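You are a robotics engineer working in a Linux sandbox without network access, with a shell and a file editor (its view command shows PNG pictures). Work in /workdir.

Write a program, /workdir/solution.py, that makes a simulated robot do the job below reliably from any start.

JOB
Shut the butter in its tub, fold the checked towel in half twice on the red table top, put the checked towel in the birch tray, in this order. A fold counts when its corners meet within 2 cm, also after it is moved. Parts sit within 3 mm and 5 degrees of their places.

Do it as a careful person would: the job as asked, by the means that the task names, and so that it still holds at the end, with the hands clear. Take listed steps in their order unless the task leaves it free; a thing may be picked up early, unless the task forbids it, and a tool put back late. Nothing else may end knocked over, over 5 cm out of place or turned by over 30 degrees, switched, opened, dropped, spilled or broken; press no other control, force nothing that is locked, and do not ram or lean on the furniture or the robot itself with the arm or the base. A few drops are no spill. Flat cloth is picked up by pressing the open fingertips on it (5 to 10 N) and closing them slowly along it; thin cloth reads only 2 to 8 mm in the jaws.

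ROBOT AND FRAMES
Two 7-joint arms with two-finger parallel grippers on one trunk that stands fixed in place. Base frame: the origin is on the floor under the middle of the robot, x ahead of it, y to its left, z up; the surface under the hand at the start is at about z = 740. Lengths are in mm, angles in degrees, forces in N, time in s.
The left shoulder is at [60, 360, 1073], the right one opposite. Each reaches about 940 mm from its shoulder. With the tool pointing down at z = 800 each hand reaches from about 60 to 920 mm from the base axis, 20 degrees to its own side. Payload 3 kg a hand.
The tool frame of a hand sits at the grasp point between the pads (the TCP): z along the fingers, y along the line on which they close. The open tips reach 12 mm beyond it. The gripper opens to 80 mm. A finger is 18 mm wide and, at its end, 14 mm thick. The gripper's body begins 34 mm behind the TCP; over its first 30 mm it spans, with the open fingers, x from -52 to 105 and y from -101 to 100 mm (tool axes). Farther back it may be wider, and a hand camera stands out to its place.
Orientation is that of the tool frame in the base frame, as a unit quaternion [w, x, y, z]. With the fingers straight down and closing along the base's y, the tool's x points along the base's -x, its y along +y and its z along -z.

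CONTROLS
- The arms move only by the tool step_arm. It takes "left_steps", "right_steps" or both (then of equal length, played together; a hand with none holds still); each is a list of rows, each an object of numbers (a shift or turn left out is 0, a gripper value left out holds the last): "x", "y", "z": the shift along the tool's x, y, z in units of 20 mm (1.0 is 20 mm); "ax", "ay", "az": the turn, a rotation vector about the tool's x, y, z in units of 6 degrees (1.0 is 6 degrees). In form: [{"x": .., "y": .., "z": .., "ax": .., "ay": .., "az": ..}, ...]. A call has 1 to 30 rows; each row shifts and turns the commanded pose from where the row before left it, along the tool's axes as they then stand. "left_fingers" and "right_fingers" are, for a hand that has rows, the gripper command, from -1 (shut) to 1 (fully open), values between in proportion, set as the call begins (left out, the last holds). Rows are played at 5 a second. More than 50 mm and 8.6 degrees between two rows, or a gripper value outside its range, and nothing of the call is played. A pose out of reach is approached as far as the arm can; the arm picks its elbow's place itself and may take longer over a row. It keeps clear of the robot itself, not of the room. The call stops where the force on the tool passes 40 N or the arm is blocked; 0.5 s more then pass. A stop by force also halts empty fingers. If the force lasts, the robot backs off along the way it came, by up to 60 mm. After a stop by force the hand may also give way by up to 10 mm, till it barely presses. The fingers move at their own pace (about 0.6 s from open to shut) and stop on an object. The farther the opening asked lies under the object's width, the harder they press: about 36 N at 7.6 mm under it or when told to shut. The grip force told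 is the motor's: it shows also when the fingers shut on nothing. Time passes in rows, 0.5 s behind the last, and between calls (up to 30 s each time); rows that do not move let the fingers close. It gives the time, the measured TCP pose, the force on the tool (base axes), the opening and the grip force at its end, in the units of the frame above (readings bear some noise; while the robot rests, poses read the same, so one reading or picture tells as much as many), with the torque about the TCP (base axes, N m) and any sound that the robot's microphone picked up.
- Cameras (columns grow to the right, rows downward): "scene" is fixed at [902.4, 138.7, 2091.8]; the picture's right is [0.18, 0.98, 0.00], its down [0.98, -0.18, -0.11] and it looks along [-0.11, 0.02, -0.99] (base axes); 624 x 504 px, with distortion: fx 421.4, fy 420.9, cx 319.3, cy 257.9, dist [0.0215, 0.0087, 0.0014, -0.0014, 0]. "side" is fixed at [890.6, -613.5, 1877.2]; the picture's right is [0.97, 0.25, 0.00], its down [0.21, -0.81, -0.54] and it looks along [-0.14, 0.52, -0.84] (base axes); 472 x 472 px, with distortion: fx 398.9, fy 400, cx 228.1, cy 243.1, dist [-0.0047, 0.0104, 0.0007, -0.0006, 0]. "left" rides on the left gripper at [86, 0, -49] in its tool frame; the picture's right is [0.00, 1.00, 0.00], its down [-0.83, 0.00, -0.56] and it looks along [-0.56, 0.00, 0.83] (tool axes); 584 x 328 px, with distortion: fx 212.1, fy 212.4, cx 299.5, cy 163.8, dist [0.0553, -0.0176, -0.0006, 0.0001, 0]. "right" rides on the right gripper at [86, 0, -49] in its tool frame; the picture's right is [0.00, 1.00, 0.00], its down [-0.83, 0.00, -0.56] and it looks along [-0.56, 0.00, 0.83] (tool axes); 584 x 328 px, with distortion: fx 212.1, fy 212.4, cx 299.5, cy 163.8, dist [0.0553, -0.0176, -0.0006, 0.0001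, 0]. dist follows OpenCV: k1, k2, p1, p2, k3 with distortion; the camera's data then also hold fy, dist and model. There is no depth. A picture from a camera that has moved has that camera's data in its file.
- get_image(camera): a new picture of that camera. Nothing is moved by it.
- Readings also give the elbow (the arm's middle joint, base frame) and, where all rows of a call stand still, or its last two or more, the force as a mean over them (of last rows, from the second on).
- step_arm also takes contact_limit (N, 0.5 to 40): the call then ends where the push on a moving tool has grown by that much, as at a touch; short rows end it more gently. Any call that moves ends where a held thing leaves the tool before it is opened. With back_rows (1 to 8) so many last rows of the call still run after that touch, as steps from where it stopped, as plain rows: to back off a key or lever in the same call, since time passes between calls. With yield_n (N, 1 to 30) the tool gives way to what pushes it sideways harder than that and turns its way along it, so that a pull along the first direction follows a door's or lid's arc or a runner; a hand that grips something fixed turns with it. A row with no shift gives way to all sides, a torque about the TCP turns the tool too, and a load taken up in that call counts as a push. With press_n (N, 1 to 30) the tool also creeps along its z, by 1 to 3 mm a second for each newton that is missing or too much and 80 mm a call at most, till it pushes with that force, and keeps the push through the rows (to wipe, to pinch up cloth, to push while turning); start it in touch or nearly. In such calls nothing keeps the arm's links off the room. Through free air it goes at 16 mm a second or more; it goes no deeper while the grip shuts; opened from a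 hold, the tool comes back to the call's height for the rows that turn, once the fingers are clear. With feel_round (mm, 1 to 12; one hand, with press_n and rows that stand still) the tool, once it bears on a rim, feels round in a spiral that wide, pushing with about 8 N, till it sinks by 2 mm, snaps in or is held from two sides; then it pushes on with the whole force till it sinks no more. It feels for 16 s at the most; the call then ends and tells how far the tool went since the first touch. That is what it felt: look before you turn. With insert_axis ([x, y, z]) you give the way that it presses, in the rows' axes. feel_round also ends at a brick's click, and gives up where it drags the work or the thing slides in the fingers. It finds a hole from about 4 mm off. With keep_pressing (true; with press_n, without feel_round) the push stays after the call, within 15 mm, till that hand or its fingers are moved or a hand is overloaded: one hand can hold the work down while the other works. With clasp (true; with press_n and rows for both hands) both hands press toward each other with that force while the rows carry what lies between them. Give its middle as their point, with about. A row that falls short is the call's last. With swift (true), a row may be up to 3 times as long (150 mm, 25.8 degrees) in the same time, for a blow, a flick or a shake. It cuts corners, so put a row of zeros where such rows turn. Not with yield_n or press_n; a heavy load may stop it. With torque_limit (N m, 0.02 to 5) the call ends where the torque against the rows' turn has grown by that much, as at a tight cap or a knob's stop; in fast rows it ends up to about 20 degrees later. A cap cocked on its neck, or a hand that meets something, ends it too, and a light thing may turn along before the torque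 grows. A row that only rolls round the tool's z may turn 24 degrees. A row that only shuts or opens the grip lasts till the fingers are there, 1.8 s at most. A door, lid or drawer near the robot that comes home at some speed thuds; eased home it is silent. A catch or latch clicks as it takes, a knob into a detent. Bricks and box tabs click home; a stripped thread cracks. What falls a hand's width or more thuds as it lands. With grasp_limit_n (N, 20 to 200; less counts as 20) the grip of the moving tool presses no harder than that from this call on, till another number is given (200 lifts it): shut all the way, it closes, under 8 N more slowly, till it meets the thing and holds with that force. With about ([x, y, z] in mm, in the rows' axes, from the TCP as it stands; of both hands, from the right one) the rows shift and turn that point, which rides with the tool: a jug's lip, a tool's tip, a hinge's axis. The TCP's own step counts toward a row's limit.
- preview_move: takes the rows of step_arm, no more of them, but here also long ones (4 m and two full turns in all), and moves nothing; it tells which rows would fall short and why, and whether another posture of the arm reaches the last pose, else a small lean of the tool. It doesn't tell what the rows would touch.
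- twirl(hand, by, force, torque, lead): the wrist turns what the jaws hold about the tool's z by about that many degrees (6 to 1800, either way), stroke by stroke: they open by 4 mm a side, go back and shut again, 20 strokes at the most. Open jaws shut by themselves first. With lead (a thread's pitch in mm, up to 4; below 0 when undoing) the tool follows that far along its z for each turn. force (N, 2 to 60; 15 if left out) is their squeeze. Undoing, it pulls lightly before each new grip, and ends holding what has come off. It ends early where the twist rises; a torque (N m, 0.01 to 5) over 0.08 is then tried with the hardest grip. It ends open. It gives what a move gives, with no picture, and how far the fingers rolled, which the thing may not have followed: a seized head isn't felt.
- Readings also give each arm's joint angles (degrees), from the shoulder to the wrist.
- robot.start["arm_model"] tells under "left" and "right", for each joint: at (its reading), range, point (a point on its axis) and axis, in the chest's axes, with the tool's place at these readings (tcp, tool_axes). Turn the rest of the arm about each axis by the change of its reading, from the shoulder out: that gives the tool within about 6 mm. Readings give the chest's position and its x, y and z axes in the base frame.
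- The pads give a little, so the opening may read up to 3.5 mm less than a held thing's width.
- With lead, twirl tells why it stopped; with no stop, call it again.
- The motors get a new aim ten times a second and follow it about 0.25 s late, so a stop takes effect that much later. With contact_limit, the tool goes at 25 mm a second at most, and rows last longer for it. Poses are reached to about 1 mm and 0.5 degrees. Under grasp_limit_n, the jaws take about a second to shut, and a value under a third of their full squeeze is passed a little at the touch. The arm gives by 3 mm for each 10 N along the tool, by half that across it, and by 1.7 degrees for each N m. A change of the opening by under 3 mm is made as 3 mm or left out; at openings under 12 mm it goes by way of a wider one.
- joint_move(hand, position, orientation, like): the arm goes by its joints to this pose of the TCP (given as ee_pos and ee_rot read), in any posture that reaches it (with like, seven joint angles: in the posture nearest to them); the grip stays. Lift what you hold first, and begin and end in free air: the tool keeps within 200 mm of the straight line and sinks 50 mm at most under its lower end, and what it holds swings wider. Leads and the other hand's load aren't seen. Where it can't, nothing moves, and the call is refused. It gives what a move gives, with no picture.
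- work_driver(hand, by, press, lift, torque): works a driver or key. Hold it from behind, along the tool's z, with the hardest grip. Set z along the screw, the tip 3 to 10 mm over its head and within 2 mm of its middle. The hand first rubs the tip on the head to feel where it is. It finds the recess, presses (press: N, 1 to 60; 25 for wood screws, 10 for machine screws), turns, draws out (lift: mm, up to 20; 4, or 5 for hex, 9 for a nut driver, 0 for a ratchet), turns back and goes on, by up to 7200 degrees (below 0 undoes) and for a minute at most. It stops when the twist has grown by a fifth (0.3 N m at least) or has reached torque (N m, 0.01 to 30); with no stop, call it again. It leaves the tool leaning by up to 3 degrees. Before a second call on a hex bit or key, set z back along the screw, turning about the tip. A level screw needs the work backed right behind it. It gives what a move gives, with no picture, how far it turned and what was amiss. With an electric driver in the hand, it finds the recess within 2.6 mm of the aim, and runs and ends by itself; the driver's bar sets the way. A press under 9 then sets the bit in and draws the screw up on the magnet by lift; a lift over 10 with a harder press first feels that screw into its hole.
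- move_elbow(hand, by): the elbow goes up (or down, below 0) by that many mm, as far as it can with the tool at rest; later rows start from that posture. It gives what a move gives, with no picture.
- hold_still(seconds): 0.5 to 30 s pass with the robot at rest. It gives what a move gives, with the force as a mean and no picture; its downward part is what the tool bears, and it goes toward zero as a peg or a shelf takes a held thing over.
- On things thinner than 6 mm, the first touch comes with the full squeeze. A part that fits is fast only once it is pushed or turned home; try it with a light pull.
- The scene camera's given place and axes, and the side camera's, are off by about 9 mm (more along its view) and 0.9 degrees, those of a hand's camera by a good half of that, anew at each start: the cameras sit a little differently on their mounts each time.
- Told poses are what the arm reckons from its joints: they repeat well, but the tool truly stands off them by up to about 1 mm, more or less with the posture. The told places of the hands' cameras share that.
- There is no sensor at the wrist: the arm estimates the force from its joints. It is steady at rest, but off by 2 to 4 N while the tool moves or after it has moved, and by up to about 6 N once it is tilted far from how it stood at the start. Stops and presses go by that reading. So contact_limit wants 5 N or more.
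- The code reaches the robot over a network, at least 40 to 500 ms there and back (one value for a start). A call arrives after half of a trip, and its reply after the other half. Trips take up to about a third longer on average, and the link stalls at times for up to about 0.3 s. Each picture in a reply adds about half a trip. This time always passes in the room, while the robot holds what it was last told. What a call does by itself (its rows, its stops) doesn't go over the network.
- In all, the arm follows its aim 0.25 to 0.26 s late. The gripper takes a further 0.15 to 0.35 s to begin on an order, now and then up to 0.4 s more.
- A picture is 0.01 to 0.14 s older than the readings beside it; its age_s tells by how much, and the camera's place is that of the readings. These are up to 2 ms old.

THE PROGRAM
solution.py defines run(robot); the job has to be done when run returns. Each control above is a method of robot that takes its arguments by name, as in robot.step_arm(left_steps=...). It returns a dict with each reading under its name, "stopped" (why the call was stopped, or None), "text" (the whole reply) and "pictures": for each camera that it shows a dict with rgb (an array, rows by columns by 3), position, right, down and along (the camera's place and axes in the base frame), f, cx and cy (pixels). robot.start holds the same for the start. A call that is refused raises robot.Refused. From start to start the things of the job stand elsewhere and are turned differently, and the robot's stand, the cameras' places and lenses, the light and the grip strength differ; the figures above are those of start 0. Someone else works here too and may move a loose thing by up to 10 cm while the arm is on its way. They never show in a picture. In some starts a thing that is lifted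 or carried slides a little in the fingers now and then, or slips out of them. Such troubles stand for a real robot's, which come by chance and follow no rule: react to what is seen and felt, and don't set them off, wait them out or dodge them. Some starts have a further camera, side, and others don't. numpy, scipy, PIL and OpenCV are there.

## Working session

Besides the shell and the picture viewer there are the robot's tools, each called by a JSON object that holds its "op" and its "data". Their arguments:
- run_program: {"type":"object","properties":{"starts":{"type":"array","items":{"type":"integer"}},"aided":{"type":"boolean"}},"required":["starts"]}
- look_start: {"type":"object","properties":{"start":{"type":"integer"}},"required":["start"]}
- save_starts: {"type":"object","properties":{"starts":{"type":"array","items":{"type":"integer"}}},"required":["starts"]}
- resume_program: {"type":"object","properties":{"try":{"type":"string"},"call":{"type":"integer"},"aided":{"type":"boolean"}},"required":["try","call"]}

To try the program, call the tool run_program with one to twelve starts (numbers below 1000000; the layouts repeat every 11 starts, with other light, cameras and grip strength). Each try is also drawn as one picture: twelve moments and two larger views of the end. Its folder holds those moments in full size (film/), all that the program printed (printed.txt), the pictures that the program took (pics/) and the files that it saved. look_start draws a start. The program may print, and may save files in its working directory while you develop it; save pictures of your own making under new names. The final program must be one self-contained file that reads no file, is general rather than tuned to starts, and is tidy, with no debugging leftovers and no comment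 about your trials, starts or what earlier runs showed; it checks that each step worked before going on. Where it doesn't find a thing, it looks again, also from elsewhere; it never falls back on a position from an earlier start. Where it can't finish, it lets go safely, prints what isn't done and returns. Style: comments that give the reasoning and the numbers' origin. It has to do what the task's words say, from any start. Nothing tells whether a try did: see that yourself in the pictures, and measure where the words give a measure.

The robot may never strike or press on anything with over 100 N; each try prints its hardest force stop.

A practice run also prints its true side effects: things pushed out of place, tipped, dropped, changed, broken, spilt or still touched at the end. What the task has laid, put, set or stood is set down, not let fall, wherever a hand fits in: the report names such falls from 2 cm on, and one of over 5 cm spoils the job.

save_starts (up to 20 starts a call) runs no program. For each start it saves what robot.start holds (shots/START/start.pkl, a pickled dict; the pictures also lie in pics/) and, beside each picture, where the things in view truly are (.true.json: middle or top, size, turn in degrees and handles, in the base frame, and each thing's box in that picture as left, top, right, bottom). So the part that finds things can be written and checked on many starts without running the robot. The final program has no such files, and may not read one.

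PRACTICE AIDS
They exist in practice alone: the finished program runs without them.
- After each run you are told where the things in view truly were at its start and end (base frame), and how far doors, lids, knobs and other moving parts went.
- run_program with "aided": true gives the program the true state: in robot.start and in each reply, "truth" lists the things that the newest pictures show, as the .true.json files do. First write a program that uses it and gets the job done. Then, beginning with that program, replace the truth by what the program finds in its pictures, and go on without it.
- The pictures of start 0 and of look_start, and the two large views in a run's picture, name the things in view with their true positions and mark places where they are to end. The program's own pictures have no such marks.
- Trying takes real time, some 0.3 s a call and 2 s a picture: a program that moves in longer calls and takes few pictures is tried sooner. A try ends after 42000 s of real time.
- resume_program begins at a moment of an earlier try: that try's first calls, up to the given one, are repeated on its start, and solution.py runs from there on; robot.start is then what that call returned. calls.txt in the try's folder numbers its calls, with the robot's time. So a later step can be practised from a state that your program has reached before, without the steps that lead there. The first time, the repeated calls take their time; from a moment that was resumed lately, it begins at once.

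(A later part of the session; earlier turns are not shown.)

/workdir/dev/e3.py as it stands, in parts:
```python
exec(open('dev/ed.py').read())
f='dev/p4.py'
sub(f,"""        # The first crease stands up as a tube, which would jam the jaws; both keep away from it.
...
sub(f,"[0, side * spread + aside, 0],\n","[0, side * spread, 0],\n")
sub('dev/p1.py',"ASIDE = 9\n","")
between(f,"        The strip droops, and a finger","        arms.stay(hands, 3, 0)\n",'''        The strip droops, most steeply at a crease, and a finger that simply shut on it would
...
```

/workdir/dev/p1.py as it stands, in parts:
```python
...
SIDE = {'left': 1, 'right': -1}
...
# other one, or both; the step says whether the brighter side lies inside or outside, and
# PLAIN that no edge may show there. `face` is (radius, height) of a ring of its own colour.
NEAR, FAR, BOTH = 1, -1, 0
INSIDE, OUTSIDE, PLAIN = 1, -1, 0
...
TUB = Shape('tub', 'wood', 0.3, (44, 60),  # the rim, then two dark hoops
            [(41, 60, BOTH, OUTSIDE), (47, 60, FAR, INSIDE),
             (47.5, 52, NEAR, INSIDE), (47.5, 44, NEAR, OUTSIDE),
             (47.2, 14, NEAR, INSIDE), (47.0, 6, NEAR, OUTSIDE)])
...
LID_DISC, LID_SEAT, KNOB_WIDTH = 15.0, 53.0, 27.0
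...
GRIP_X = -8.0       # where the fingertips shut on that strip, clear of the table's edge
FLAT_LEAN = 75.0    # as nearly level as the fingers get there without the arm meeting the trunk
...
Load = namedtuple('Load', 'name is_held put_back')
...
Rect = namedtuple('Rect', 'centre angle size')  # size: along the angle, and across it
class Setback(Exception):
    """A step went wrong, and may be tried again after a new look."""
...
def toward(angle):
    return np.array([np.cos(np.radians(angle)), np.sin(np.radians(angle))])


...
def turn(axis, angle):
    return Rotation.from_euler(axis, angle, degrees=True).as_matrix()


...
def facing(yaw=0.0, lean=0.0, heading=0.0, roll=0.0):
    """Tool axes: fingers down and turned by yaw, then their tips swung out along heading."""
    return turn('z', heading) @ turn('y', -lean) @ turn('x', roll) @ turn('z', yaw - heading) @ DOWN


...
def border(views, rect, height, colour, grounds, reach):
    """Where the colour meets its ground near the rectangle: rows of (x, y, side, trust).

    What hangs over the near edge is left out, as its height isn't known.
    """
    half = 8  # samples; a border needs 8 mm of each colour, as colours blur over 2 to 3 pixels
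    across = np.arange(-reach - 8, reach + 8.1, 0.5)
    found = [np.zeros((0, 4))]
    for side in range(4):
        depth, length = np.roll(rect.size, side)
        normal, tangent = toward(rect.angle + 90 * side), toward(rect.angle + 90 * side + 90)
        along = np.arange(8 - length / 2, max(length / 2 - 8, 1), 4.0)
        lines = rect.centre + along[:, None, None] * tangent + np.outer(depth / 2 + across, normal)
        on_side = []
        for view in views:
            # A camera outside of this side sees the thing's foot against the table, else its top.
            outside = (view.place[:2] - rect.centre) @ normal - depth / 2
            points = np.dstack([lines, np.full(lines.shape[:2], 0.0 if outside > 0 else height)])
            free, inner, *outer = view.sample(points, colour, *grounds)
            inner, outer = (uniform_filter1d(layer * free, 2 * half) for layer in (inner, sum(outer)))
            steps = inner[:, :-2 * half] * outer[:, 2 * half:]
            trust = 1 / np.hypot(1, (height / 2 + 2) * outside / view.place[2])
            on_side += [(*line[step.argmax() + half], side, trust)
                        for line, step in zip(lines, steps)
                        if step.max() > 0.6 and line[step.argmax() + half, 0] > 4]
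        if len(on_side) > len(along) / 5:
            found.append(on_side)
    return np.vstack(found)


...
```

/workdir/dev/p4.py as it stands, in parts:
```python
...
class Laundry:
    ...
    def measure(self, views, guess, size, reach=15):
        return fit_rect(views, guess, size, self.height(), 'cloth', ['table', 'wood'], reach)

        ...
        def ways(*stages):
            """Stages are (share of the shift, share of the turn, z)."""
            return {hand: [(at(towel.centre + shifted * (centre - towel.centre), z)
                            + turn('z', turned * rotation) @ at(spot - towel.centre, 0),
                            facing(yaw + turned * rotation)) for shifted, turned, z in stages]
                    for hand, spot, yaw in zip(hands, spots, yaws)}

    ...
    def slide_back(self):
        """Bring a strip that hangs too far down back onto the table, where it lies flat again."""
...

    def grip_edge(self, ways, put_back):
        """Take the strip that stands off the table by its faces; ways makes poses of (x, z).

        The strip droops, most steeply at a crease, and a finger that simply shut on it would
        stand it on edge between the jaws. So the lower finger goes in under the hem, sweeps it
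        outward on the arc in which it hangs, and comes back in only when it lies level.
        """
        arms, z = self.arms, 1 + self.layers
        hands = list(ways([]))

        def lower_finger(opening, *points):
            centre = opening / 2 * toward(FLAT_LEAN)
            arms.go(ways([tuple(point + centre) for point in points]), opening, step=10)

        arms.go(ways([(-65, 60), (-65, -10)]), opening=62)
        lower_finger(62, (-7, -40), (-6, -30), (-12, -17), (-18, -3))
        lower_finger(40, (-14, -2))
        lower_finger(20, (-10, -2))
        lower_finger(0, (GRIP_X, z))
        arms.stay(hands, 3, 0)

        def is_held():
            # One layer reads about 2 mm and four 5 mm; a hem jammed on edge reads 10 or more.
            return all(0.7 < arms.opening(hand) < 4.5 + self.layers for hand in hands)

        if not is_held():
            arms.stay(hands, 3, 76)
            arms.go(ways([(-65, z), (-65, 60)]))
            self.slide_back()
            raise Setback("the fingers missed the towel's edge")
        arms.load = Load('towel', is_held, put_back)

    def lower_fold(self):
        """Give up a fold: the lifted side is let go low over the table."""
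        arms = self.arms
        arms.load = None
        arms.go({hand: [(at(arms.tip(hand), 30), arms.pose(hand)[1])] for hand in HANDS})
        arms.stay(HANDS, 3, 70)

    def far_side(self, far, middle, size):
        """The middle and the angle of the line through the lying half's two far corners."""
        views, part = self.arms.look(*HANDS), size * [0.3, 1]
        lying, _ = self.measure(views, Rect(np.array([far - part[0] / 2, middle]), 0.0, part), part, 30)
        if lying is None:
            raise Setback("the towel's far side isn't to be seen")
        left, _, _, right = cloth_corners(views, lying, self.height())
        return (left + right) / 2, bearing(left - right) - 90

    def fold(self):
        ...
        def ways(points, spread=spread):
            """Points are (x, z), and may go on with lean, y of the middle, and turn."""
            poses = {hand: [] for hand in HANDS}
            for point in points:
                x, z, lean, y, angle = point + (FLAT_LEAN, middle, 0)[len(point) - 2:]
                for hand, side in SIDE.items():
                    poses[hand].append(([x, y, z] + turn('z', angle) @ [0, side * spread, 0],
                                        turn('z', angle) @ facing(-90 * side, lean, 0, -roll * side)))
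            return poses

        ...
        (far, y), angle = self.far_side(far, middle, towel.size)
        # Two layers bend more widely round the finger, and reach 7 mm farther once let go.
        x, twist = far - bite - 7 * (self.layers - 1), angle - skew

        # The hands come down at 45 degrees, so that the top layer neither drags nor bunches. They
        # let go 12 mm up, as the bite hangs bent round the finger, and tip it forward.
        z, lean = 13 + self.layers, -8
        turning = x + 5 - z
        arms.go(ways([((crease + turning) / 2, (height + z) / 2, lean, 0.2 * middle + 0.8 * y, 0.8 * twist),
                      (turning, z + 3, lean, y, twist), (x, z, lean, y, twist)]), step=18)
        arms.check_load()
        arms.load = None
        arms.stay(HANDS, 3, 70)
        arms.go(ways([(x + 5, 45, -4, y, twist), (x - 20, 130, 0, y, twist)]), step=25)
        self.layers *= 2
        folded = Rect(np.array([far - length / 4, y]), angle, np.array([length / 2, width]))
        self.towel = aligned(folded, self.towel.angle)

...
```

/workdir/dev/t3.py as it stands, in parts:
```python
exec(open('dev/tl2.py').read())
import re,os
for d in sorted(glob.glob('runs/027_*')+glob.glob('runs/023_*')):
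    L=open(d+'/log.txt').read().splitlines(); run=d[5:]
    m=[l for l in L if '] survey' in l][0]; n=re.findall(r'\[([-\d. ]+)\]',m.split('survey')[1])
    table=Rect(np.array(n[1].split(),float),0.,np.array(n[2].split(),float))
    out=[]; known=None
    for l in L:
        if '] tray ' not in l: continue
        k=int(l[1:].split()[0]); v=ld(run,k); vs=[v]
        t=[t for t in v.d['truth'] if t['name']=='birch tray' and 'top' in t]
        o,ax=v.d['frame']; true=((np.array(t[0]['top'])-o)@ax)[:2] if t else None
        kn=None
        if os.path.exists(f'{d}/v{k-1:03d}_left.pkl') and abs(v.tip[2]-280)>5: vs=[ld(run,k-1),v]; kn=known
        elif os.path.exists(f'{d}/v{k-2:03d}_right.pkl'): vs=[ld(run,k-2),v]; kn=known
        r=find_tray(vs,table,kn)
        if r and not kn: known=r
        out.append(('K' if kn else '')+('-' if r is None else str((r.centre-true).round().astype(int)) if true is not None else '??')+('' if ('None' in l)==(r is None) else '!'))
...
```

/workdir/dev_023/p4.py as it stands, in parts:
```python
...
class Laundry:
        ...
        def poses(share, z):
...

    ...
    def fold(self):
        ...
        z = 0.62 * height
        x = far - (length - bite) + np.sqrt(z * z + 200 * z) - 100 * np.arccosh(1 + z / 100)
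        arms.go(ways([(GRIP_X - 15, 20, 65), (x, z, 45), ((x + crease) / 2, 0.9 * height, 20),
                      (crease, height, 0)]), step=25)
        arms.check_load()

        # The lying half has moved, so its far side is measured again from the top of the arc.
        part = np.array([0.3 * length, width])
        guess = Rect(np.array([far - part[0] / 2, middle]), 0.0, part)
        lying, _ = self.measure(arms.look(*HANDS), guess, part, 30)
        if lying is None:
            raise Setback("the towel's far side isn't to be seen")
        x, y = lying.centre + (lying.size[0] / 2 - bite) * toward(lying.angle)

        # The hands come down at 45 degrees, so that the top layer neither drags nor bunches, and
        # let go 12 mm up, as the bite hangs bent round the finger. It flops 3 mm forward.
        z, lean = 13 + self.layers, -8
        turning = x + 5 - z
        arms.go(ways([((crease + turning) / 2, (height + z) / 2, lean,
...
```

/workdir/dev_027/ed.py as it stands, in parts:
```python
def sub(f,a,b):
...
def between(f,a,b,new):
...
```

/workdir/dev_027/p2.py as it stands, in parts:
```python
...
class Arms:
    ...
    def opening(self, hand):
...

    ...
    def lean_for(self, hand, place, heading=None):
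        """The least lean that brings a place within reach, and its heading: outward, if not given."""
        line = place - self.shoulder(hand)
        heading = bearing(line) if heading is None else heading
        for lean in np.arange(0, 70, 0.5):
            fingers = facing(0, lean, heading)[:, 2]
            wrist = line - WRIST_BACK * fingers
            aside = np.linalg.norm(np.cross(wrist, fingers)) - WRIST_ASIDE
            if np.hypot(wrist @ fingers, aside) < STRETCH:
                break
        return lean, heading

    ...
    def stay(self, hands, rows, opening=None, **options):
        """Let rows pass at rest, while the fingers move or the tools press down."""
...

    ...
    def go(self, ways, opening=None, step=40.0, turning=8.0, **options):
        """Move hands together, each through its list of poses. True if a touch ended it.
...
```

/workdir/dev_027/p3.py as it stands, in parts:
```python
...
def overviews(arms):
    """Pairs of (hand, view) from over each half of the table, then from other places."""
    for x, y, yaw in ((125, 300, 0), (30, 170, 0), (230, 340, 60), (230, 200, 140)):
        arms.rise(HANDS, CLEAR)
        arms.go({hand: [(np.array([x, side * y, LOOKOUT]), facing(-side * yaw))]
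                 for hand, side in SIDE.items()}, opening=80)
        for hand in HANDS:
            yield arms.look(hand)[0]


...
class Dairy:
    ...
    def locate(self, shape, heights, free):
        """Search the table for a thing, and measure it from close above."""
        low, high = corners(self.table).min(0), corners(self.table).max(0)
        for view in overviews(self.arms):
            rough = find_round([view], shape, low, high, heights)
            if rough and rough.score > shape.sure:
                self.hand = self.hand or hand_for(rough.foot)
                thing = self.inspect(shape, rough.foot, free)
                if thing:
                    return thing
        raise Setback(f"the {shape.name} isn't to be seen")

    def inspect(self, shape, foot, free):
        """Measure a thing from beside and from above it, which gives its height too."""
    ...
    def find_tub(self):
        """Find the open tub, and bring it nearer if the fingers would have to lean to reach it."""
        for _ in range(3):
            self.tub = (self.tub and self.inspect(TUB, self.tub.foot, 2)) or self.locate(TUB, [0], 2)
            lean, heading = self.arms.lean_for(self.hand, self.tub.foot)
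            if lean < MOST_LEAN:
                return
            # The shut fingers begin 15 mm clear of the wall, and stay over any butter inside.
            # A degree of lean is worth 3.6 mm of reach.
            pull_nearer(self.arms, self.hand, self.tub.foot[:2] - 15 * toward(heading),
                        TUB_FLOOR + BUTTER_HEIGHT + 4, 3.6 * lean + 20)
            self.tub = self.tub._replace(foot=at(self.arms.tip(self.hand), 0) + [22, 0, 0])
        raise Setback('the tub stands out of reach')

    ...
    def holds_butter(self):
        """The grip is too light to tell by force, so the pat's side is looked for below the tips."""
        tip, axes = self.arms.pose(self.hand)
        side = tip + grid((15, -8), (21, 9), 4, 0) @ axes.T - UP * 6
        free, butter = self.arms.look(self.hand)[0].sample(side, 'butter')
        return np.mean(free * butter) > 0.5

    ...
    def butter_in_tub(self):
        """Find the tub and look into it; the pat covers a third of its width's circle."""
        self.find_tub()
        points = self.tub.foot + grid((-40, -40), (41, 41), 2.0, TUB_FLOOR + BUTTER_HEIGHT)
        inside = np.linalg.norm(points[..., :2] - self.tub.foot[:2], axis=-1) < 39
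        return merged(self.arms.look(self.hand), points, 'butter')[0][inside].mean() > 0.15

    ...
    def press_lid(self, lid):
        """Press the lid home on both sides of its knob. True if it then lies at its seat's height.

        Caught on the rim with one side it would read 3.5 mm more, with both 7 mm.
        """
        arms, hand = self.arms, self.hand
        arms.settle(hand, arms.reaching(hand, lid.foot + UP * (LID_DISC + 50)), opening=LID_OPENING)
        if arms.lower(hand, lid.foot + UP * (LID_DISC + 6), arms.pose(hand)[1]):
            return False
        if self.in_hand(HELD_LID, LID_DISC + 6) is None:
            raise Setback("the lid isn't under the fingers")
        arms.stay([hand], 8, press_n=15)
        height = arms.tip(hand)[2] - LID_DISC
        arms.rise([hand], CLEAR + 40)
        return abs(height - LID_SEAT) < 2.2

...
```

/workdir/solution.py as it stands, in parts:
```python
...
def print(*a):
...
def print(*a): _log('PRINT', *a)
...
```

```bash
cd /workdir; cat > dev/e4.py <<'E'
exec(open('dev/ed.py').read())
f='dev/p3.py'
sub(f,"""        Caught on the rim with one side it would read 3.5 mm more, with both 7 mm.
""","""        Caught on the rim with one side it would read 3.5 mm more, with both 7 mm. Less can only
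        come of the arm's own errors, unless the fingers missed the lid.
""")
sub(f,"return abs(height - LID_SEAT) < 2.2","return -5 < height - LID_SEAT < 2")
sub(f,'"""Pairs of (hand, view) from over each half of the table, then from other places."""','"""Views from over each half of the table, and then from other places."""')
sub(f,"""            self.tub = (self.tub and self.inspect(TUB, self.tub.foot, 2)) or self.locate(TUB, [0], 2)
""","""            self.tub = ((self.tub and self.inspect(TUB, self.tub.foot, 2))
                        or self.locate(TUB, [0], 2))
""")
sub(f,'''"""The grip is too light to tell by force, so the pat's side is looked for below the tips."""''','''"""The grip is too light to tell by force, so the pat is looked for below the tips."""''')
sub(f,'''"""Find the tub and look into it; the pat covers a third of its width's circle."""''','''"""Find the tub and look into it. The pat would cover a third of its mouth."""''')
sub(f,'''        """Search the table for a thing, and measure it from close above."""''','''        """Search the table for a thing at these heights, and measure it from close above."""''')
f='dev/p2.py'
sub(f,'''"""The least lean that brings a place within reach, and its heading: outward, if not given."""''','''"""The least lean that brings a place within reach, and its heading (outward by default)."""''')
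f='dev/p1.py'
sub(f,"""            inner, outer = (uniform_filter1d(layer * free, 2 * half) for layer in (inner, sum(outer)))
""","""            inner, outer = uniform_filter1d([inner * free, sum(outer) * free], 2 * half)
""")
sub(f,"""# PLAIN that no edge may show there. `face` is (radius, height) of a ring of its own colour.
""","""# PLAIN that no edge may show there. `face` is (radius, height) of a ring of its own colour,
# and `sure` the edge score from which it counts as seen: about half of a clear view's.
""")
f='dev/p4.py'
between(f,"    def grip_edge(self","    def lower_fold",'''    def grip_edge(self, ways, put_back):
        """Take the strip that stands off the table by its faces; ways makes poses of (x, z).

        The strip droops, most steeply at a crease, and a finger that simply shut on it would
        stand it on edge between the jaws. So the lower finger goes in under the hem, sweeps it
        outward on the arc in which it hangs, and comes back in only when it lies level.
        """
        arms, z = self.arms, 1 + self.layers
        hands = list(ways([]))

        def move_lower_finger(opening, *points):
            to_middle = opening / 2 * toward(FLAT_LEAN)
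            arms.go(ways([tuple(point + to_middle) for point in points]), opening, step=10)

        def is_held():
            # One layer reads about 2 mm and four 5 mm; a hem jammed on edge reads 10 or more.
            return all(0.7 < arms.opening(hand) < 4.5 + self.layers for hand in hands)

        arms.go(ways([(-65, 60), (-65, -10)]), opening=62)
        try:
            move_lower_finger(62, (-7, -40), (-6, -30), (-12, -17), (-18, -3))
            move_lower_finger(40, (-14, -2))
            move_lower_finger(20, (-10, -2))
            move_lower_finger(0, (GRIP_X, z))
            arms.stay(hands, 3, 0)
            if not is_held():
                raise Setback("the fingers missed the towel's edge")
        except Setback:
            # The hands must leave outward, as the lower fingers could catch under the top.
            arms.stay(hands, 3, 76)
            arms.go(ways([(-65, z), (-65, 60)]))
            self.slide_back()
            raise
        arms.load = Load('towel', is_held, put_back)

''')
sub(f,"""        lying, _ = self.measure(views, Rect(np.array([far - part[0] / 2, middle]), 0.0, part), part, 30)
""","""        guess = Rect(np.array([far - part[0] / 2, middle]), 0.0, part)
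        lying, _ = self.measure(views, guess, part, 30)
""")
sub(f,"""                for hand, side in SIDE.items():
                    poses[hand].append(([x, y, z] + turn('z', angle) @ [0, side * spread, 0],
                                        turn('z', angle) @ facing(-90 * side, lean, 0, -roll * side)))
""","""                axes = turn('z', angle)
                for hand, side in SIDE.items():
                    poses[hand].append(([x, y, z] + axes[:, 1] * side * spread,
                                        axes @ facing(-90 * side, lean, 0, -roll * side)))
""")
sub(f,"""        arms.go(ways([((crease + turning) / 2, (height + z) / 2, lean, 0.2 * middle + 0.8 * y, 0.8 * twist),
                      (turning, z + 3, lean, y, twist), (x, z, lean, y, twist)]), step=18)
""","""        halfway = (crease + turning) / 2, (height + z) / 2
        arms.go(ways([(*halfway, lean, middle + 0.8 * (y - middle), 0.8 * twist),
                      (turning, z + 3, lean, y, twist), (x, z, lean, y, twist)]), step=18)
""")
E
python3 dev/e4.py; awk 'length>100{print FILENAME": "FNR": "length}' dev/p[1-4].py; cat dev/p[1-4].py > solution.py; python3 -m pyflakes solution.py 2>&1 | head; python3 dev/t3.py | tail -4; wc solution.py; grep -n -i "start \|trial\|earlier\|open(" solution.py
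```

```text
python3.13: No module named pyflakes
027_start53 - [3 2] - [2 2] K[-3  0] K[ 2 -1] K[ 2 -1]
027_start56 - [4 2] - [4 2] K[ 2 -1] K[1 1] K[1 1]
027_start57 - [0 0] - [0 0] K[-2 -1] K[ 0 -1] K[ 0 -1]
027_start58 - [0 1] -! -! -! -! -!
 1521  9132 72147 solution.py
293:    def misfit(trial):
295:            view.remount(trial)
302:        return np.r_[misses.ravel() / 0.4, spots[:, 2, 0] - 1.5, trial / MOUNT_PLAY]
313:    def misfit(trial):
315:            view.remount(trial)
319:        return np.r_[(maps - mean)[seen], 0.3 * trial / MOUNT_PLAY]
```

```bash
cd /workdir; sed -i 's/misfit(trial)/misfit(guess)/; s/remount(trial)/remount(guess)/; s/trial \/ MOUNT_PLAY/guess \/ MOUNT_PLAY/' dev/p1.py; cat dev/p[1-4].py > solution.py; grep -c trial solution.py; python3 -c "import runpy; print(runpy.run_path('solution.py')['run'])"; cp solution.py dev/final_a.py
```

```text
0
<function run at 0x7f929e25ac00>
```

{"op": "run_program", "data": {"starts": [100,101,102,103,104,105,106,107,108,109,110,111], "aided": false}}

```text
start 100: the program ran to its end; ended at 350 s after 230 calls; force stops 0; side effects: none; picture: runs/030_start100/film.png
truly, at the start (base frame, mm): butter tub middle [860.0, 335.0, 770.0], turned -53.0 degrees; fluted butter pat middle [580.0, 341.0, 766.0], turned -80.0 degrees; butter tub lid middle [719.0, 302.0, 759.0], turned -82.0 degrees; checked towel middle [780.0, -5.0, 742.0], its own corners [[631.0, -233.0, 741.0], [929.0, -232.0, 741.0], [933.0, 224.0, 741.0], [625.0, 224.0, 741.0]], 98% lying open; red table top top [820.0, -55.0, 740.0], turned -90.0 degrees; birch tray top [810.0, -401.0, 745.0], turned -84.0 degrees
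truly, at the end (base frame, mm): butter tub middle [860.0, 335.0, 770.0], turned -54.0 degrees; fluted butter pat middle [860.0, 335.0, 770.0], turned -81.0 degrees; butter tub lid middle [860.0, 335.0, 812.0], turned -81.0 degrees; checked towel middle [806.0, -405.0, 748.0], its own corners [[704.0, -494.0, 748.0], [704.0, -496.0, 746.0], [713.0, -490.0, 751.0], [710.0, -492.0, 749.0]], 26% lying open; red table top top [820.0, -55.0, 740.0], turned -90.0 degrees; birch tray top [810.0, -401.0, 745.0], turned -84.0 degrees; round butter board middle [580.0, 341.0, 744.0], turned -80.0 degrees; birch tray middle [810.0, -401.0, 754.0], turned -84.0 degrees
Done: put the butter in the tub.
Done: shut the tub.
Done: fold the towel once.
Done: fold it again.
Done: put it in the tray.

start 101: the program ran to its end; ended at 340 s after 230 calls; force stops 0; side effects: none; picture: runs/030_start101/film.png
truly, at the start (base frame, mm): butter tub middle [848.0, 311.0, 770.0], turned -70.0 degrees; fluted butter pat middle [583.0, 322.0, 766.0], turned -89.0 degrees; butter tub lid middle [713.0, 372.0, 759.0], turned -81.0 degrees; checked towel middle [780.0, -5.0, 742.0], its own corners [[631.0, -233.0, 741.0], [929.0, -232.0, 741.0], [933.0, 224.0, 741.0], [625.0, 224.0, 741.0]], 98% lying open; red table top top [820.0, -55.0, 740.0], turned -90.0 degrees; birch tray top [711.0, -382.0, 745.0], turned -92.0 degrees; round butter board middle [583.0, 322.0, 744.0], turned -89.0 degrees; birch tray middle [711.0, -382.0, 754.0], turned -92.0 degrees
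truly, at the end (base frame, mm): butter tub middle [849.0, 312.0, 770.0], turned -69.0 degrees; fluted butter pat middle [848.0, 313.0, 770.0], turned -89.0 degrees; butter tub lid middle [849.0, 312.0, 812.0], turned -81.0 degrees; checked towel middle [704.0, -385.0, 748.0], its own corners [[592.0, -460.0, 748.0], [590.0, -462.0, 746.0], [605.0, -460.0, 751.0], [601.0, -460.0, 749.0]], 27% lying open; red table top top [820.0, -55.0, 740.0], turned -90.0 degrees; birch tray top [711.0, -382.0, 745.0], turned -92.0 degrees; round butter board middle [583.0, 322.0, 744.0], turned -89.0 degrees; birch tray middle [711.0, -382.0, 754.0], turned -92.0 degrees
Done: put the butter in the tub.
Done: shut the tub.
Done: fold the towel once.
Done: fold it again.
Done: put it in the tray.

start 102: the program ran to its end; ended at 357 s after 237 calls; force stops 0; side effects: none; picture: runs/030_start102/film.png
truly, at the start (base frame, mm): butter tub middle [850.0, 339.0, 770.0], turned -54.0 degrees; fluted butter pat middle [592.0, 304.0, 766.0], turned -72.0 degrees; butter tub lid middle [711.0, 342.0, 759.0], turned -90.0 degrees; checked towel middle [780.0, -5.0, 742.0], its own corners [[631.0, -233.0, 741.0], [929.0, -232.0, 741.0], [933.0, 224.0, 741.0], [625.0, 224.0, 741.0]], 98% lying open; red table top top [820.0, -55.0, 740.0], turned -90.0 degrees; birch tray top [765.0, -398.0, 745.0], turned -99.0 degrees; round butter board middle [592.0, 304.0, 744.0], turned -72.0 degrees
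truly, at the end (base frame, mm): butter tub middle [849.0, 343.0, 770.0], turned -54.0 degrees; fluted butter pat middle [849.0, 343.0, 770.0], turned -72.0 degrees; butter tub lid middle [850.0, 342.0, 812.0], turned -90.0 degrees; checked towel middle [759.0, -398.0, 751.0], its own corners [[635.0, -453.0, 748.0], [633.0, -457.0, 746.0], [650.0, -458.0, 750.0], [647.0, -456.0, 749.0]], 26% lying open; red table top top [820.0, -55.0, 740.0], turned -90.0 degrees; birch tray top [765.0, -398.0, 745.0], turned -99.0 degrees; round butter board middle [592.0, 304.0, 744.0], turned -72.0 degrees; birch tray middle [765.0, -398.0, 754.0], turned -99.0 degrees
Done: put the butter in the tub.
Done: shut the tub.
Done: fold the towel once.
Done: fold it again.
Done: put it in the tray.

start 103: the program ran to its end; ended at 379 s after 230 calls; force stops 0; side effects: none; picture: runs/030_start103/film.png
truly, at the start (base frame, mm): butter tub middle [853.0, 336.0, 770.0], turned -69.0 degrees; fluted butter pat middle [583.0, 374.0, 766.0], turned -94.0 degrees; butter tub lid middle [711.0, 365.0, 759.0], turned -83.0 degrees; checked towel middle [780.0, -5.0, 742.0], its own corners [[631.0, -233.0, 741.0], [929.0, -232.0, 741.0], [933.0, 224.0, 741.0], [625.0, 224.0, 741.0]], 98% lying open; red table top top [820.0, -55.0, 740.0], turned -90.0 degrees; birch tray top [728.0, -390.0, 745.0], turned -76.0 degrees; round butter board middle [583.0, 374.0, 744.0], turned -94.0 degrees
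truly, at the end (base frame, mm): butter tub middle [853.0, 336.0, 770.0], turned -69.0 degrees; fluted butter pat middle [852.0, 336.0, 770.0], turned -94.0 degrees; butter tub lid middle [853.0, 336.0, 812.0], turned -84.0 degrees; checked towel middle [723.0, -393.0, 748.0], its own corners [[637.0, -500.0, 748.0], [637.0, -502.0, 746.0], [646.0, -489.0, 751.0], [644.0, -491.0, 749.0]], 27% lying open; red table top top [820.0, -55.0, 740.0], turned -90.0 degrees; birch tray top [728.0, -390.0, 745.0], turned -76.0 degrees; round butter board middle [583.0, 374.0, 744.0], turned -94.0 degrees; birch tray middle [728.0, -390.0, 754.0], turned -76.0 degrees
Done: put the butter in the tub.
Done: shut the tub.
Done: fold the towel once.
Done: fold it again.
Done: put it in the tray.

start 104: the program ran to its end; ended at 354 s after 229 calls; force stops 0; side effects: none; picture: runs/030_start104/film.png
truly, at the start (base frame, mm): butter tub middle [843.0, 362.0, 770.0], turned -118.0 degrees; fluted butter pat middle [591.0, 373.0, 766.0], turned -88.0 degrees; butter tub lid middle [710.0, 330.0, 759.0], turned -90.0 degrees; checked towel middle [780.0, -5.0, 742.0], its own corners [[631.0, -233.0, 741.0], [929.0, -232.0, 741.0], [933.0, 224.0, 741.0], [625.0, 224.0, 741.0]], 98% lying open; red table top top [820.0, -55.0, 740.0], turned -90.0 degrees; birch tray top [699.0, -407.0, 745.0], turned -93.0 degrees
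truly, at the end (base frame, mm): butter tub middle [844.0, 360.0, 770.0], turned -119.0 degrees; fluted butter pat middle [842.0, 359.0, 770.0], turned -89.0 degrees; butter tub lid middle [844.0, 360.0, 812.0], turned -90.0 degrees; checked towel middle [695.0, -407.0, 748.0], its own corners [[581.0, -480.0, 748.0], [580.0, -481.0, 746.0], [591.0, -478.0, 751.0], [588.0, -480.0, 749.0]], 27% lying open; red table top top [820.0, -55.0, 740.0], turned -90.0 degrees; birch tray top [699.0, -407.0, 745.0], turned -93.0 degrees; round butter board middle [591.0, 373.0, 744.0], turned -88.0 degrees; birch tray middle [699.0, -407.0, 754.0], turned -93.0 degrees
Done: put the butter in the tub.
Done: shut the tub.
Done: fold the towel once.
Done: fold it again.
Done: put it in the tray.

start 105: the program ran to its end; ended at 345 s after 231 calls; force stops 0; side effects: none; picture: runs/030_start105/film.png
truly, at the start (base frame, mm): butter tub middle [865.0, 340.0, 770.0], turned -80.0 degrees; fluted butter pat middle [592.0, 327.0, 766.0], turned -82.0 degrees; butter tub lid middle [707.0, 294.0, 759.0], turned -96.0 degrees; checked towel middle [780.0, -5.0, 742.0], its own corners [[631.0, -233.0, 741.0], [929.0, -232.0, 741.0], [933.0, 224.0, 741.0], [625.0, 224.0, 741.0]], 98% lying open; red table top top [820.0, -55.0, 740.0], turned -90.0 degrees; birch tray top [736.0, -360.0, 745.0], turned -92.0 degrees; birch tray middle [736.0, -360.0, 754.0], turned -92.0 degrees
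truly, at the end (base frame, mm): butter tub middle [864.0, 341.0, 770.0], turned -80.0 degrees; fluted butter pat middle [864.0, 341.0, 770.0], turned -82.0 degrees; butter tub lid middle [865.0, 341.0, 812.0], turned -96.0 degrees; checked towel middle [731.0, -360.0, 749.0], its own corners [[621.0, -441.0, 748.0], [619.0, -444.0, 746.0], [637.0, -438.0, 751.0], [633.0, -440.0, 749.0]], 27% lying open; red table top top [820.0, -55.0, 740.0], turned -90.0 degrees; birch tray top [736.0, -360.0, 745.0], turned -92.0 degrees; round butter board middle [592.0, 327.0, 744.0], turned -82.0 degrees; birch tray middle [736.0, -360.0, 754.0], turned -92.0 degrees
Done: put the butter in the tub.
Done: shut the tub.
Done: fold the towel once.
Done: fold it again.
Done: put it in the tray.

start 106: the program ran to its end; ended at 336 s after 229 calls; force stops 0; side effects: none; picture: runs/030_start106/film.png
truly, at the start (base frame, mm): butter tub middle [840.0, 325.0, 770.0], turned -83.0 degrees; fluted butter pat middle [571.0, 274.0, 766.0], turned -89.0 degrees; butter tub lid middle [688.0, 344.0, 759.0], turned -103.0 degrees; checked towel middle [780.0, -5.0, 742.0], its own corners [[631.0, -233.0, 741.0], [929.0, -232.0, 741.0], [933.0, 224.0, 741.0], [625.0, 224.0, 741.0]], 98% lying open; red table top top [820.0, -55.0, 740.0], turned -90.0 degrees; birch tray top [740.0, -403.0, 745.0], turned -84.0 degrees; round butter board middle [571.0, 274.0, 744.0], turned -89.0 degrees; birch tray middle [740.0, -403.0, 754.0], turned -84.0 degrees
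truly, at the end (base frame, mm): butter tub middle [839.0, 327.0, 770.0], turned -84.0 degrees; fluted butter pat middle [838.0, 326.0, 770.0], turned -90.0 degrees; butter tub lid middle [839.0, 327.0, 812.0], turned -102.0 degrees; checked towel middle [737.0, -405.0, 748.0], its own corners [[637.0, -498.0, 748.0], [636.0, -500.0, 746.0], [650.0, -492.0, 751.0], [646.0, -493.0, 749.0]], 27% lying open; red table top top [820.0, -55.0, 740.0], turned -90.0 degrees; birch tray top [740.0, -403.0, 745.0], turned -84.0 degrees; round butter board middle [571.0, 274.0, 744.0], turned -89.0 degrees; birch tray middle [740.0, -403.0, 754.0], turned -84.0 degrees
Done: put the butter in the tub.
Done: shut the tub.
Done: fold the towel once.
Done: fold it again.
Done: put it in the tray.

start 107: the program ran to its end; ended at 302 s after 198 calls; force stops 0; side effects: none; picture: runs/030_start107/film.png
truly, at the start (base frame, mm): butter tub middle [862.0, 368.0, 770.0], turned -68.0 degrees; fluted butter pat middle [590.0, 306.0, 766.0], turned -119.0 degrees; butter tub lid middle [729.0, 362.0, 759.0], turned -79.0 degrees; checked towel middle [780.0, -5.0, 742.0], its own corners [[631.0, -233.0, 741.0], [929.0, -232.0, 741.0], [933.0, 224.0, 741.0], [625.0, 224.0, 741.0]], 98% lying open; red table top top [820.0, -55.0, 740.0], turned -90.0 degrees; birch tray top [692.0, -371.0, 745.0], turned -87.0 degrees; round butter board middle [590.0, 306.0, 744.0], turned -119.0 degrees; birch tray middle [692.0, -371.0, 754.0], turned -87.0 degrees
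truly, at the end (base frame, mm): butter tub middle [861.0, 367.0, 770.0], turned -67.0 degrees; fluted butter pat middle [861.0, 367.0, 770.0], turned -119.0 degrees; butter tub lid middle [855.0, 366.0, 816.0], turned -79.0 degrees; checked towel middle [780.0, -5.0, 742.0], its own corners [[631.0, -233.0, 741.0], [929.0, -232.0, 741.0], [933.0, 224.0, 741.0], [625.0, 224.0, 741.0]], 98% lying open; red table top top [820.0, -55.0, 740.0], turned -90.0 degrees; birch tray top [692.0, -371.0, 745.0], turned -87.0 degrees; birch tray middle [692.0, -371.0, 754.0], turned -87.0 degrees; round butter board middle [590.0, 306.0, 744.0], turned -119.0 degrees
Done: put the butter in the tub.
Setback: the lid slipped out of the fingers.
Setback: the lid isn't to be seen.
Setback: the lid isn't to be seen.
Setback: the lid isn't to be seen.
Setback: the left hand fell 7 mm short of its place.
Setback: the lid isn't to be seen.
Stopped, because it went wrong 6 times. Not done: shut the tub; fold the towel once; fold it again; put it in the tray.

start 108: the program ran to its end; ended at 332 s after 229 calls; force stops 0; side effects: none; picture: runs/030_start108/film.png
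truly, at the start (base frame, mm): butter tub middle [830.0, 351.0, 770.0], turned -97.0 degrees; fluted butter pat middle [599.0, 314.0, 766.0], turned -98.0 degrees; butter tub lid middle [710.0, 330.0, 759.0], turned -90.0 degrees; checked towel middle [780.0, -5.0, 742.0], its own corners [[631.0, -233.0, 741.0], [929.0, -232.0, 741.0], [933.0, 224.0, 741.0], [625.0, 224.0, 741.0]], 98% lying open; red table top top [820.0, -55.0, 740.0], turned -90.0 degrees; birch tray top [769.0, -420.0, 745.0], turned -89.0 degrees; round butter board middle [599.0, 314.0, 744.0], turned -98.0 degrees
truly, at the end (base frame, mm): butter tub middle [833.0, 353.0, 770.0], turned -96.0 degrees; fluted butter pat middle [831.0, 354.0, 770.0], turned -98.0 degrees; butter tub lid middle [833.0, 353.0, 812.0], turned -87.0 degrees; checked towel middle [767.0, -421.0, 748.0], its own corners [[659.0, -501.0, 748.0], [659.0, -505.0, 746.0], [670.0, -500.0, 751.0], [668.0, -503.0, 748.0]], 27% lying open; red table top top [820.0, -55.0, 740.0], turned -90.0 degrees; birch tray top [769.0, -420.0, 745.0], turned -89.0 degrees; round butter board middle [599.0, 314.0, 744.0], turned -98.0 degrees; birch tray middle [769.0, -420.0, 754.0], turned -89.0 degrees
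Done: put the butter in the tub.
Done: shut the tub.
Done: fold the towel once.
Done: fold it again.
Done: put it in the tray.

start 109: the program ran to its end; ended at 375 s after 249 calls; force stops 0; side effects: none; picture: runs/030_start109/film.png
truly, at the start (base frame, mm): butter tub middle [851.0, 370.0, 770.0], turned -109.0 degrees; fluted butter pat middle [590.0, 354.0, 766.0], turned -101.0 degrees; butter tub lid middle [724.0, 372.0, 759.0], turned -87.0 degrees; checked towel middle [780.0, -5.0, 742.0], its own corners [[631.0, -233.0, 741.0], [929.0, -232.0, 741.0], [933.0, 224.0, 741.0], [625.0, 224.0, 741.0]], 98% lying open; red table top top [820.0, -55.0, 740.0], turned -90.0 degrees; birch tray top [769.0, -416.0, 745.0], turned -88.0 degrees; round butter board middle [590.0, 354.0, 744.0], turned -101.0 degrees
truly, at the end (base frame, mm): butter tub middle [851.0, 371.0, 770.0], turned -110.0 degrees; fluted butter pat middle [852.0, 372.0, 770.0], turned -97.0 degrees; butter tub lid middle [851.0, 371.0, 812.0], turned -87.0 degrees; checked towel middle [769.0, -418.0, 748.0], its own corners [[659.0, -496.0, 748.0], [658.0, -499.0, 746.0], [670.0, -496.0, 751.0], [667.0, -497.0, 749.0]], 27% lying open; red table top top [820.0, -55.0, 740.0], turned -90.0 degrees; birch tray top [769.0, -416.0, 745.0], turned -88.0 degrees; round butter board middle [590.0, 354.0, 744.0], turned -101.0 degrees; birch tray middle [769.0, -416.0, 754.0], turned -88.0 degrees
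Done: put the butter in the tub.
Done: shut the tub.
Done: fold the towel once.
Done: fold it again.
Done: put it in the tray.

start 110: the program ran to its end; ended at 428 s after 296 calls; force stops 0; side effects: none; picture: runs/030_start110/film.png
truly, at the start (base frame, mm): butter tub middle [840.0, 356.0, 770.0], turned -112.0 degrees; fluted butter pat middle [579.0, 287.0, 766.0], turned -77.0 degrees; butter tub lid middle [704.0, 378.0, 759.0], turned -96.0 degrees; checked towel middle [780.0, -5.0, 742.0], its own corners [[631.0, -233.0, 741.0], [929.0, -232.0, 741.0], [933.0, 224.0, 741.0], [625.0, 224.0, 741.0]], 98% lying open; red table top top [820.0, -55.0, 740.0], turned -90.0 degrees; birch tray top [799.0, -399.0, 745.0], turned -93.0 degrees; round butter board middle [579.0, 287.0, 744.0], turned -77.0 degrees
truly, at the end (base frame, mm): butter tub middle [831.0, 312.0, 770.0], turned -114.0 degrees; fluted butter pat middle [829.0, 310.0, 770.0], turned -77.0 degrees; butter tub lid middle [831.0, 312.0, 812.0], turned -96.0 degrees; checked towel middle [796.0, -401.0, 748.0], its own corners [[682.0, -474.0, 748.0], [681.0, -476.0, 746.0], [692.0, -471.0, 751.0], [688.0, -471.0, 749.0]], 26% lying open; red table top top [820.0, -55.0, 740.0], turned -90.0 degrees; birch tray top [799.0, -399.0, 745.0], turned -93.0 degrees; round butter board middle [579.0, 287.0, 744.0], turned -77.0 degrees; birch tray middle [799.0, -399.0, 754.0], turned -93.0 degrees
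Setback: the tub has been moved out of sight or reach.
Done: put the butter in the tub.
Done: shut the tub.
Done: fold the towel once.
Done: fold it again.
Done: put it in the tray.

start 111: the program ran to its end; ended at 363 s after 230 calls; force stops 0; side effects: none; picture: runs/030_start111/film.png
truly, at the start (base frame, mm): butter tub middle [860.0, 335.0, 770.0], turned -53.0 degrees; fluted butter pat middle [580.0, 341.0, 766.0], turned -80.0 degrees; butter tub lid middle [719.0, 302.0, 759.0], turned -82.0 degrees; checked towel middle [780.0, -5.0, 742.0], its own corners [[631.0, -233.0, 741.0], [929.0, -232.0, 741.0], [933.0, 224.0, 741.0], [625.0, 224.0, 741.0]], 98% lying open; red table top top [820.0, -55.0, 740.0], turned -90.0 degrees; birch tray top [810.0, -401.0, 745.0], turned -84.0 degrees; round butter board middle [580.0, 341.0, 744.0], turned -80.0 degrees
truly, at the end (base frame, mm): butter tub middle [860.0, 334.0, 770.0], turned -53.0 degrees; fluted butter pat middle [858.0, 333.0, 770.0], turned -81.0 degrees; butter tub lid middle [860.0, 334.0, 812.0], turned -81.0 degrees; checked towel middle [808.0, -405.0, 748.0], its own corners [[708.0, -494.0, 748.0], [708.0, -496.0, 746.0], [717.0, -493.0, 750.0], [715.0, -496.0, 748.0]], 26% lying open; red table top top [820.0, -55.0, 740.0], turned -90.0 degrees; birch tray top [810.0, -401.0, 745.0], turned -84.0 degrees; round butter board middle [580.0, 341.0, 744.0], turned -80.0 degrees; birch tray middle [810.0, -401.0, 754.0], turned -84.0 degrees
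Done: put the butter in the tub.
Done: shut the tub.
Done: fold the towel once.
Done: fold it again.
Done: put it in the tray.
```

```bash
cd /workdir; ls runs/030_start107 runs/030_start107/pics | head -20; ls runs/030_start107/pics | wc -l; cat runs/030_start107/printed.txt; sed -n 78,125p runs/030_start107/calls.txt | awk '{printf "%s:%s ", $1, substr($4,1,4)}'; echo; cat > dev/cd.py <<'E'
import numpy as np,json,sys
for l in sys.stdin:
    if not l.strip(): continue
    n,c=l.split(':',1); c=np.array(json.loads(c)); D=lambda i,j: np.linalg.norm(c[i]-c[j])
    print(n,'fold1 pairs %.1f %.1f  fold2 pairs %.1f %.1f  widest %.1f'%(D(0,1),D(3,2),D(0,3),D(1,2),max(D(i,j) for i in range(4) for j in range(i))))
E
python3 dev/cd.py <<'E'
100:[[704.0, -494.0, 748.0], [704.0, -496.0, 746.0], [713.0, -490.0, 751.0], [710.0, -492.0, 749.0]]
101:[[592.0, -460.0, 748.0], [590.0, -462.0, 746.0], [605.0, -460.0, 751.0], [601.0, -460.0, 749.0]]
102:[[635.0, -453.0, 748.0], [633.0, -457.0, 746.0], [650.0, -458.0, 750.0], [647.0, -456.0, 749.0]]
103:[[637.0, -500.0, 748.0], [637.0, -502.0, 746.0], [646.0, -489.0, 751.0], [644.0, -491.0, 749.0]]
104:[[581.0, -480.0, 748.0], [580.0, -481.0, 746.0], [591.0, -478.0, 751.0], [588.0, -480.0, 749.0]]
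105:[[621.0, -441.0, 748.0], [619.0, -444.0, 746.0], [637.0, -438.0, 751.0], [633.0, -440.0, 749.0]]
106:[[637.0, -498.0, 748.0], [636.0, -500.0, 746.0], [650.0, -492.0, 751.0], [646.0, -493.0, 749.0]]
108:[[659.0, -501.0, 748.0], [659.0, -505.0, 746.0], [670.0, -500.0, 751.0], [668.0, -503.0, 748.0]]
109:[[659.0, -496.0, 748.0], [658.0, -499.0, 746.0], [670.0, -496.0, 751.0], [667.0, -497.0, 749.0]]
110:[[682.0, -474.0, 748.0], [681.0, -476.0, 746.0], [692.0, -471.0, 751.0], [688.0, -471.0, 749.0]]
111:[[708.0, -494.0, 748.0], [708.0, -496.0, 746.0], [717.0, -493.0, 750.0], [715.0, -496.0, 748.0]]
E
```

```text
runs/030_start107:
calls.txt
film
film.png
pics
printed.txt
solution.py

runs/030_start107/pics:
000_left.json
000_left.png
000_right.json
000_right.png
000_scene.json
000_scene.png
000_side.json
000_side.png
002_left.json
002_left.png
003_right.json
166
Done: put the butter in the tub.
Setback: the lid slipped out of the fingers.
Setback: the lid isn't to be seen.
Setback: the lid isn't to be seen.
Setback: the lid isn't to be seen.
Setback: the left hand fell 7 mm short of its place.
Setback: the lid isn't to be seen.
Stopped, because it went wrong 6 times. Not done: shut the tub; fold the towel once; fold it again; put it in the tray.
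78:get_ 79:step 80:get_ 81:step 82:step 83:get_ 84:step 85:step 86:step 87:step 88:step 89:step 90:step 91:step 92:get_ 93:get_ 94:step 95:step 96:get_ 97:get_ 98:step 99:step 100:get_ 101:step 102:step 103:get_ 104:step 105:get_ 106:get_ 107:step 108:step 109:get_ 110:get_ 111:step 112:step 113:step 114:get_ 115:get_ 116:step 117:step 118:get_ 119:get_ 120:step 121:step 122:get_ 123:step 124:step 125:get_ 
100 fold1 pairs 2.8 4.1  fold2 pairs 6.4 11.9  widest 11.9
101 fold1 pairs 3.5 4.5  fold2 pairs 9.1 15.9  widest 15.9
102 fold1 pairs 4.9 3.7  fold2 pairs 12.4 17.5  widest 17.5
103 fold1 pairs 2.8 3.5  fold2 pairs 11.4 16.6  widest 16.6
104 fold1 pairs 2.4 4.1  fold2 pairs 7.1 12.4  widest 12.4
105 fold1 pairs 4.1 4.9  fold2 pairs 12.1 19.6  widest 19.6
106 fold1 pairs 3.0 4.6  fold2 pairs 10.3 16.9  widest 16.9
108 fold1 pairs 4.5 4.7  fold2 pairs 9.2 13.1  widest 13.1
109 fold1 pairs 3.7 3.7  fold2 pairs 8.1 13.3  widest 13.3
110 fold1 pairs 3.0 4.5  fold2 pairs 6.8 13.1  widest 13.1
111 fold1 pairs 2.8 4.1  fold2 pairs 7.3 10.3  widest 10.3
```

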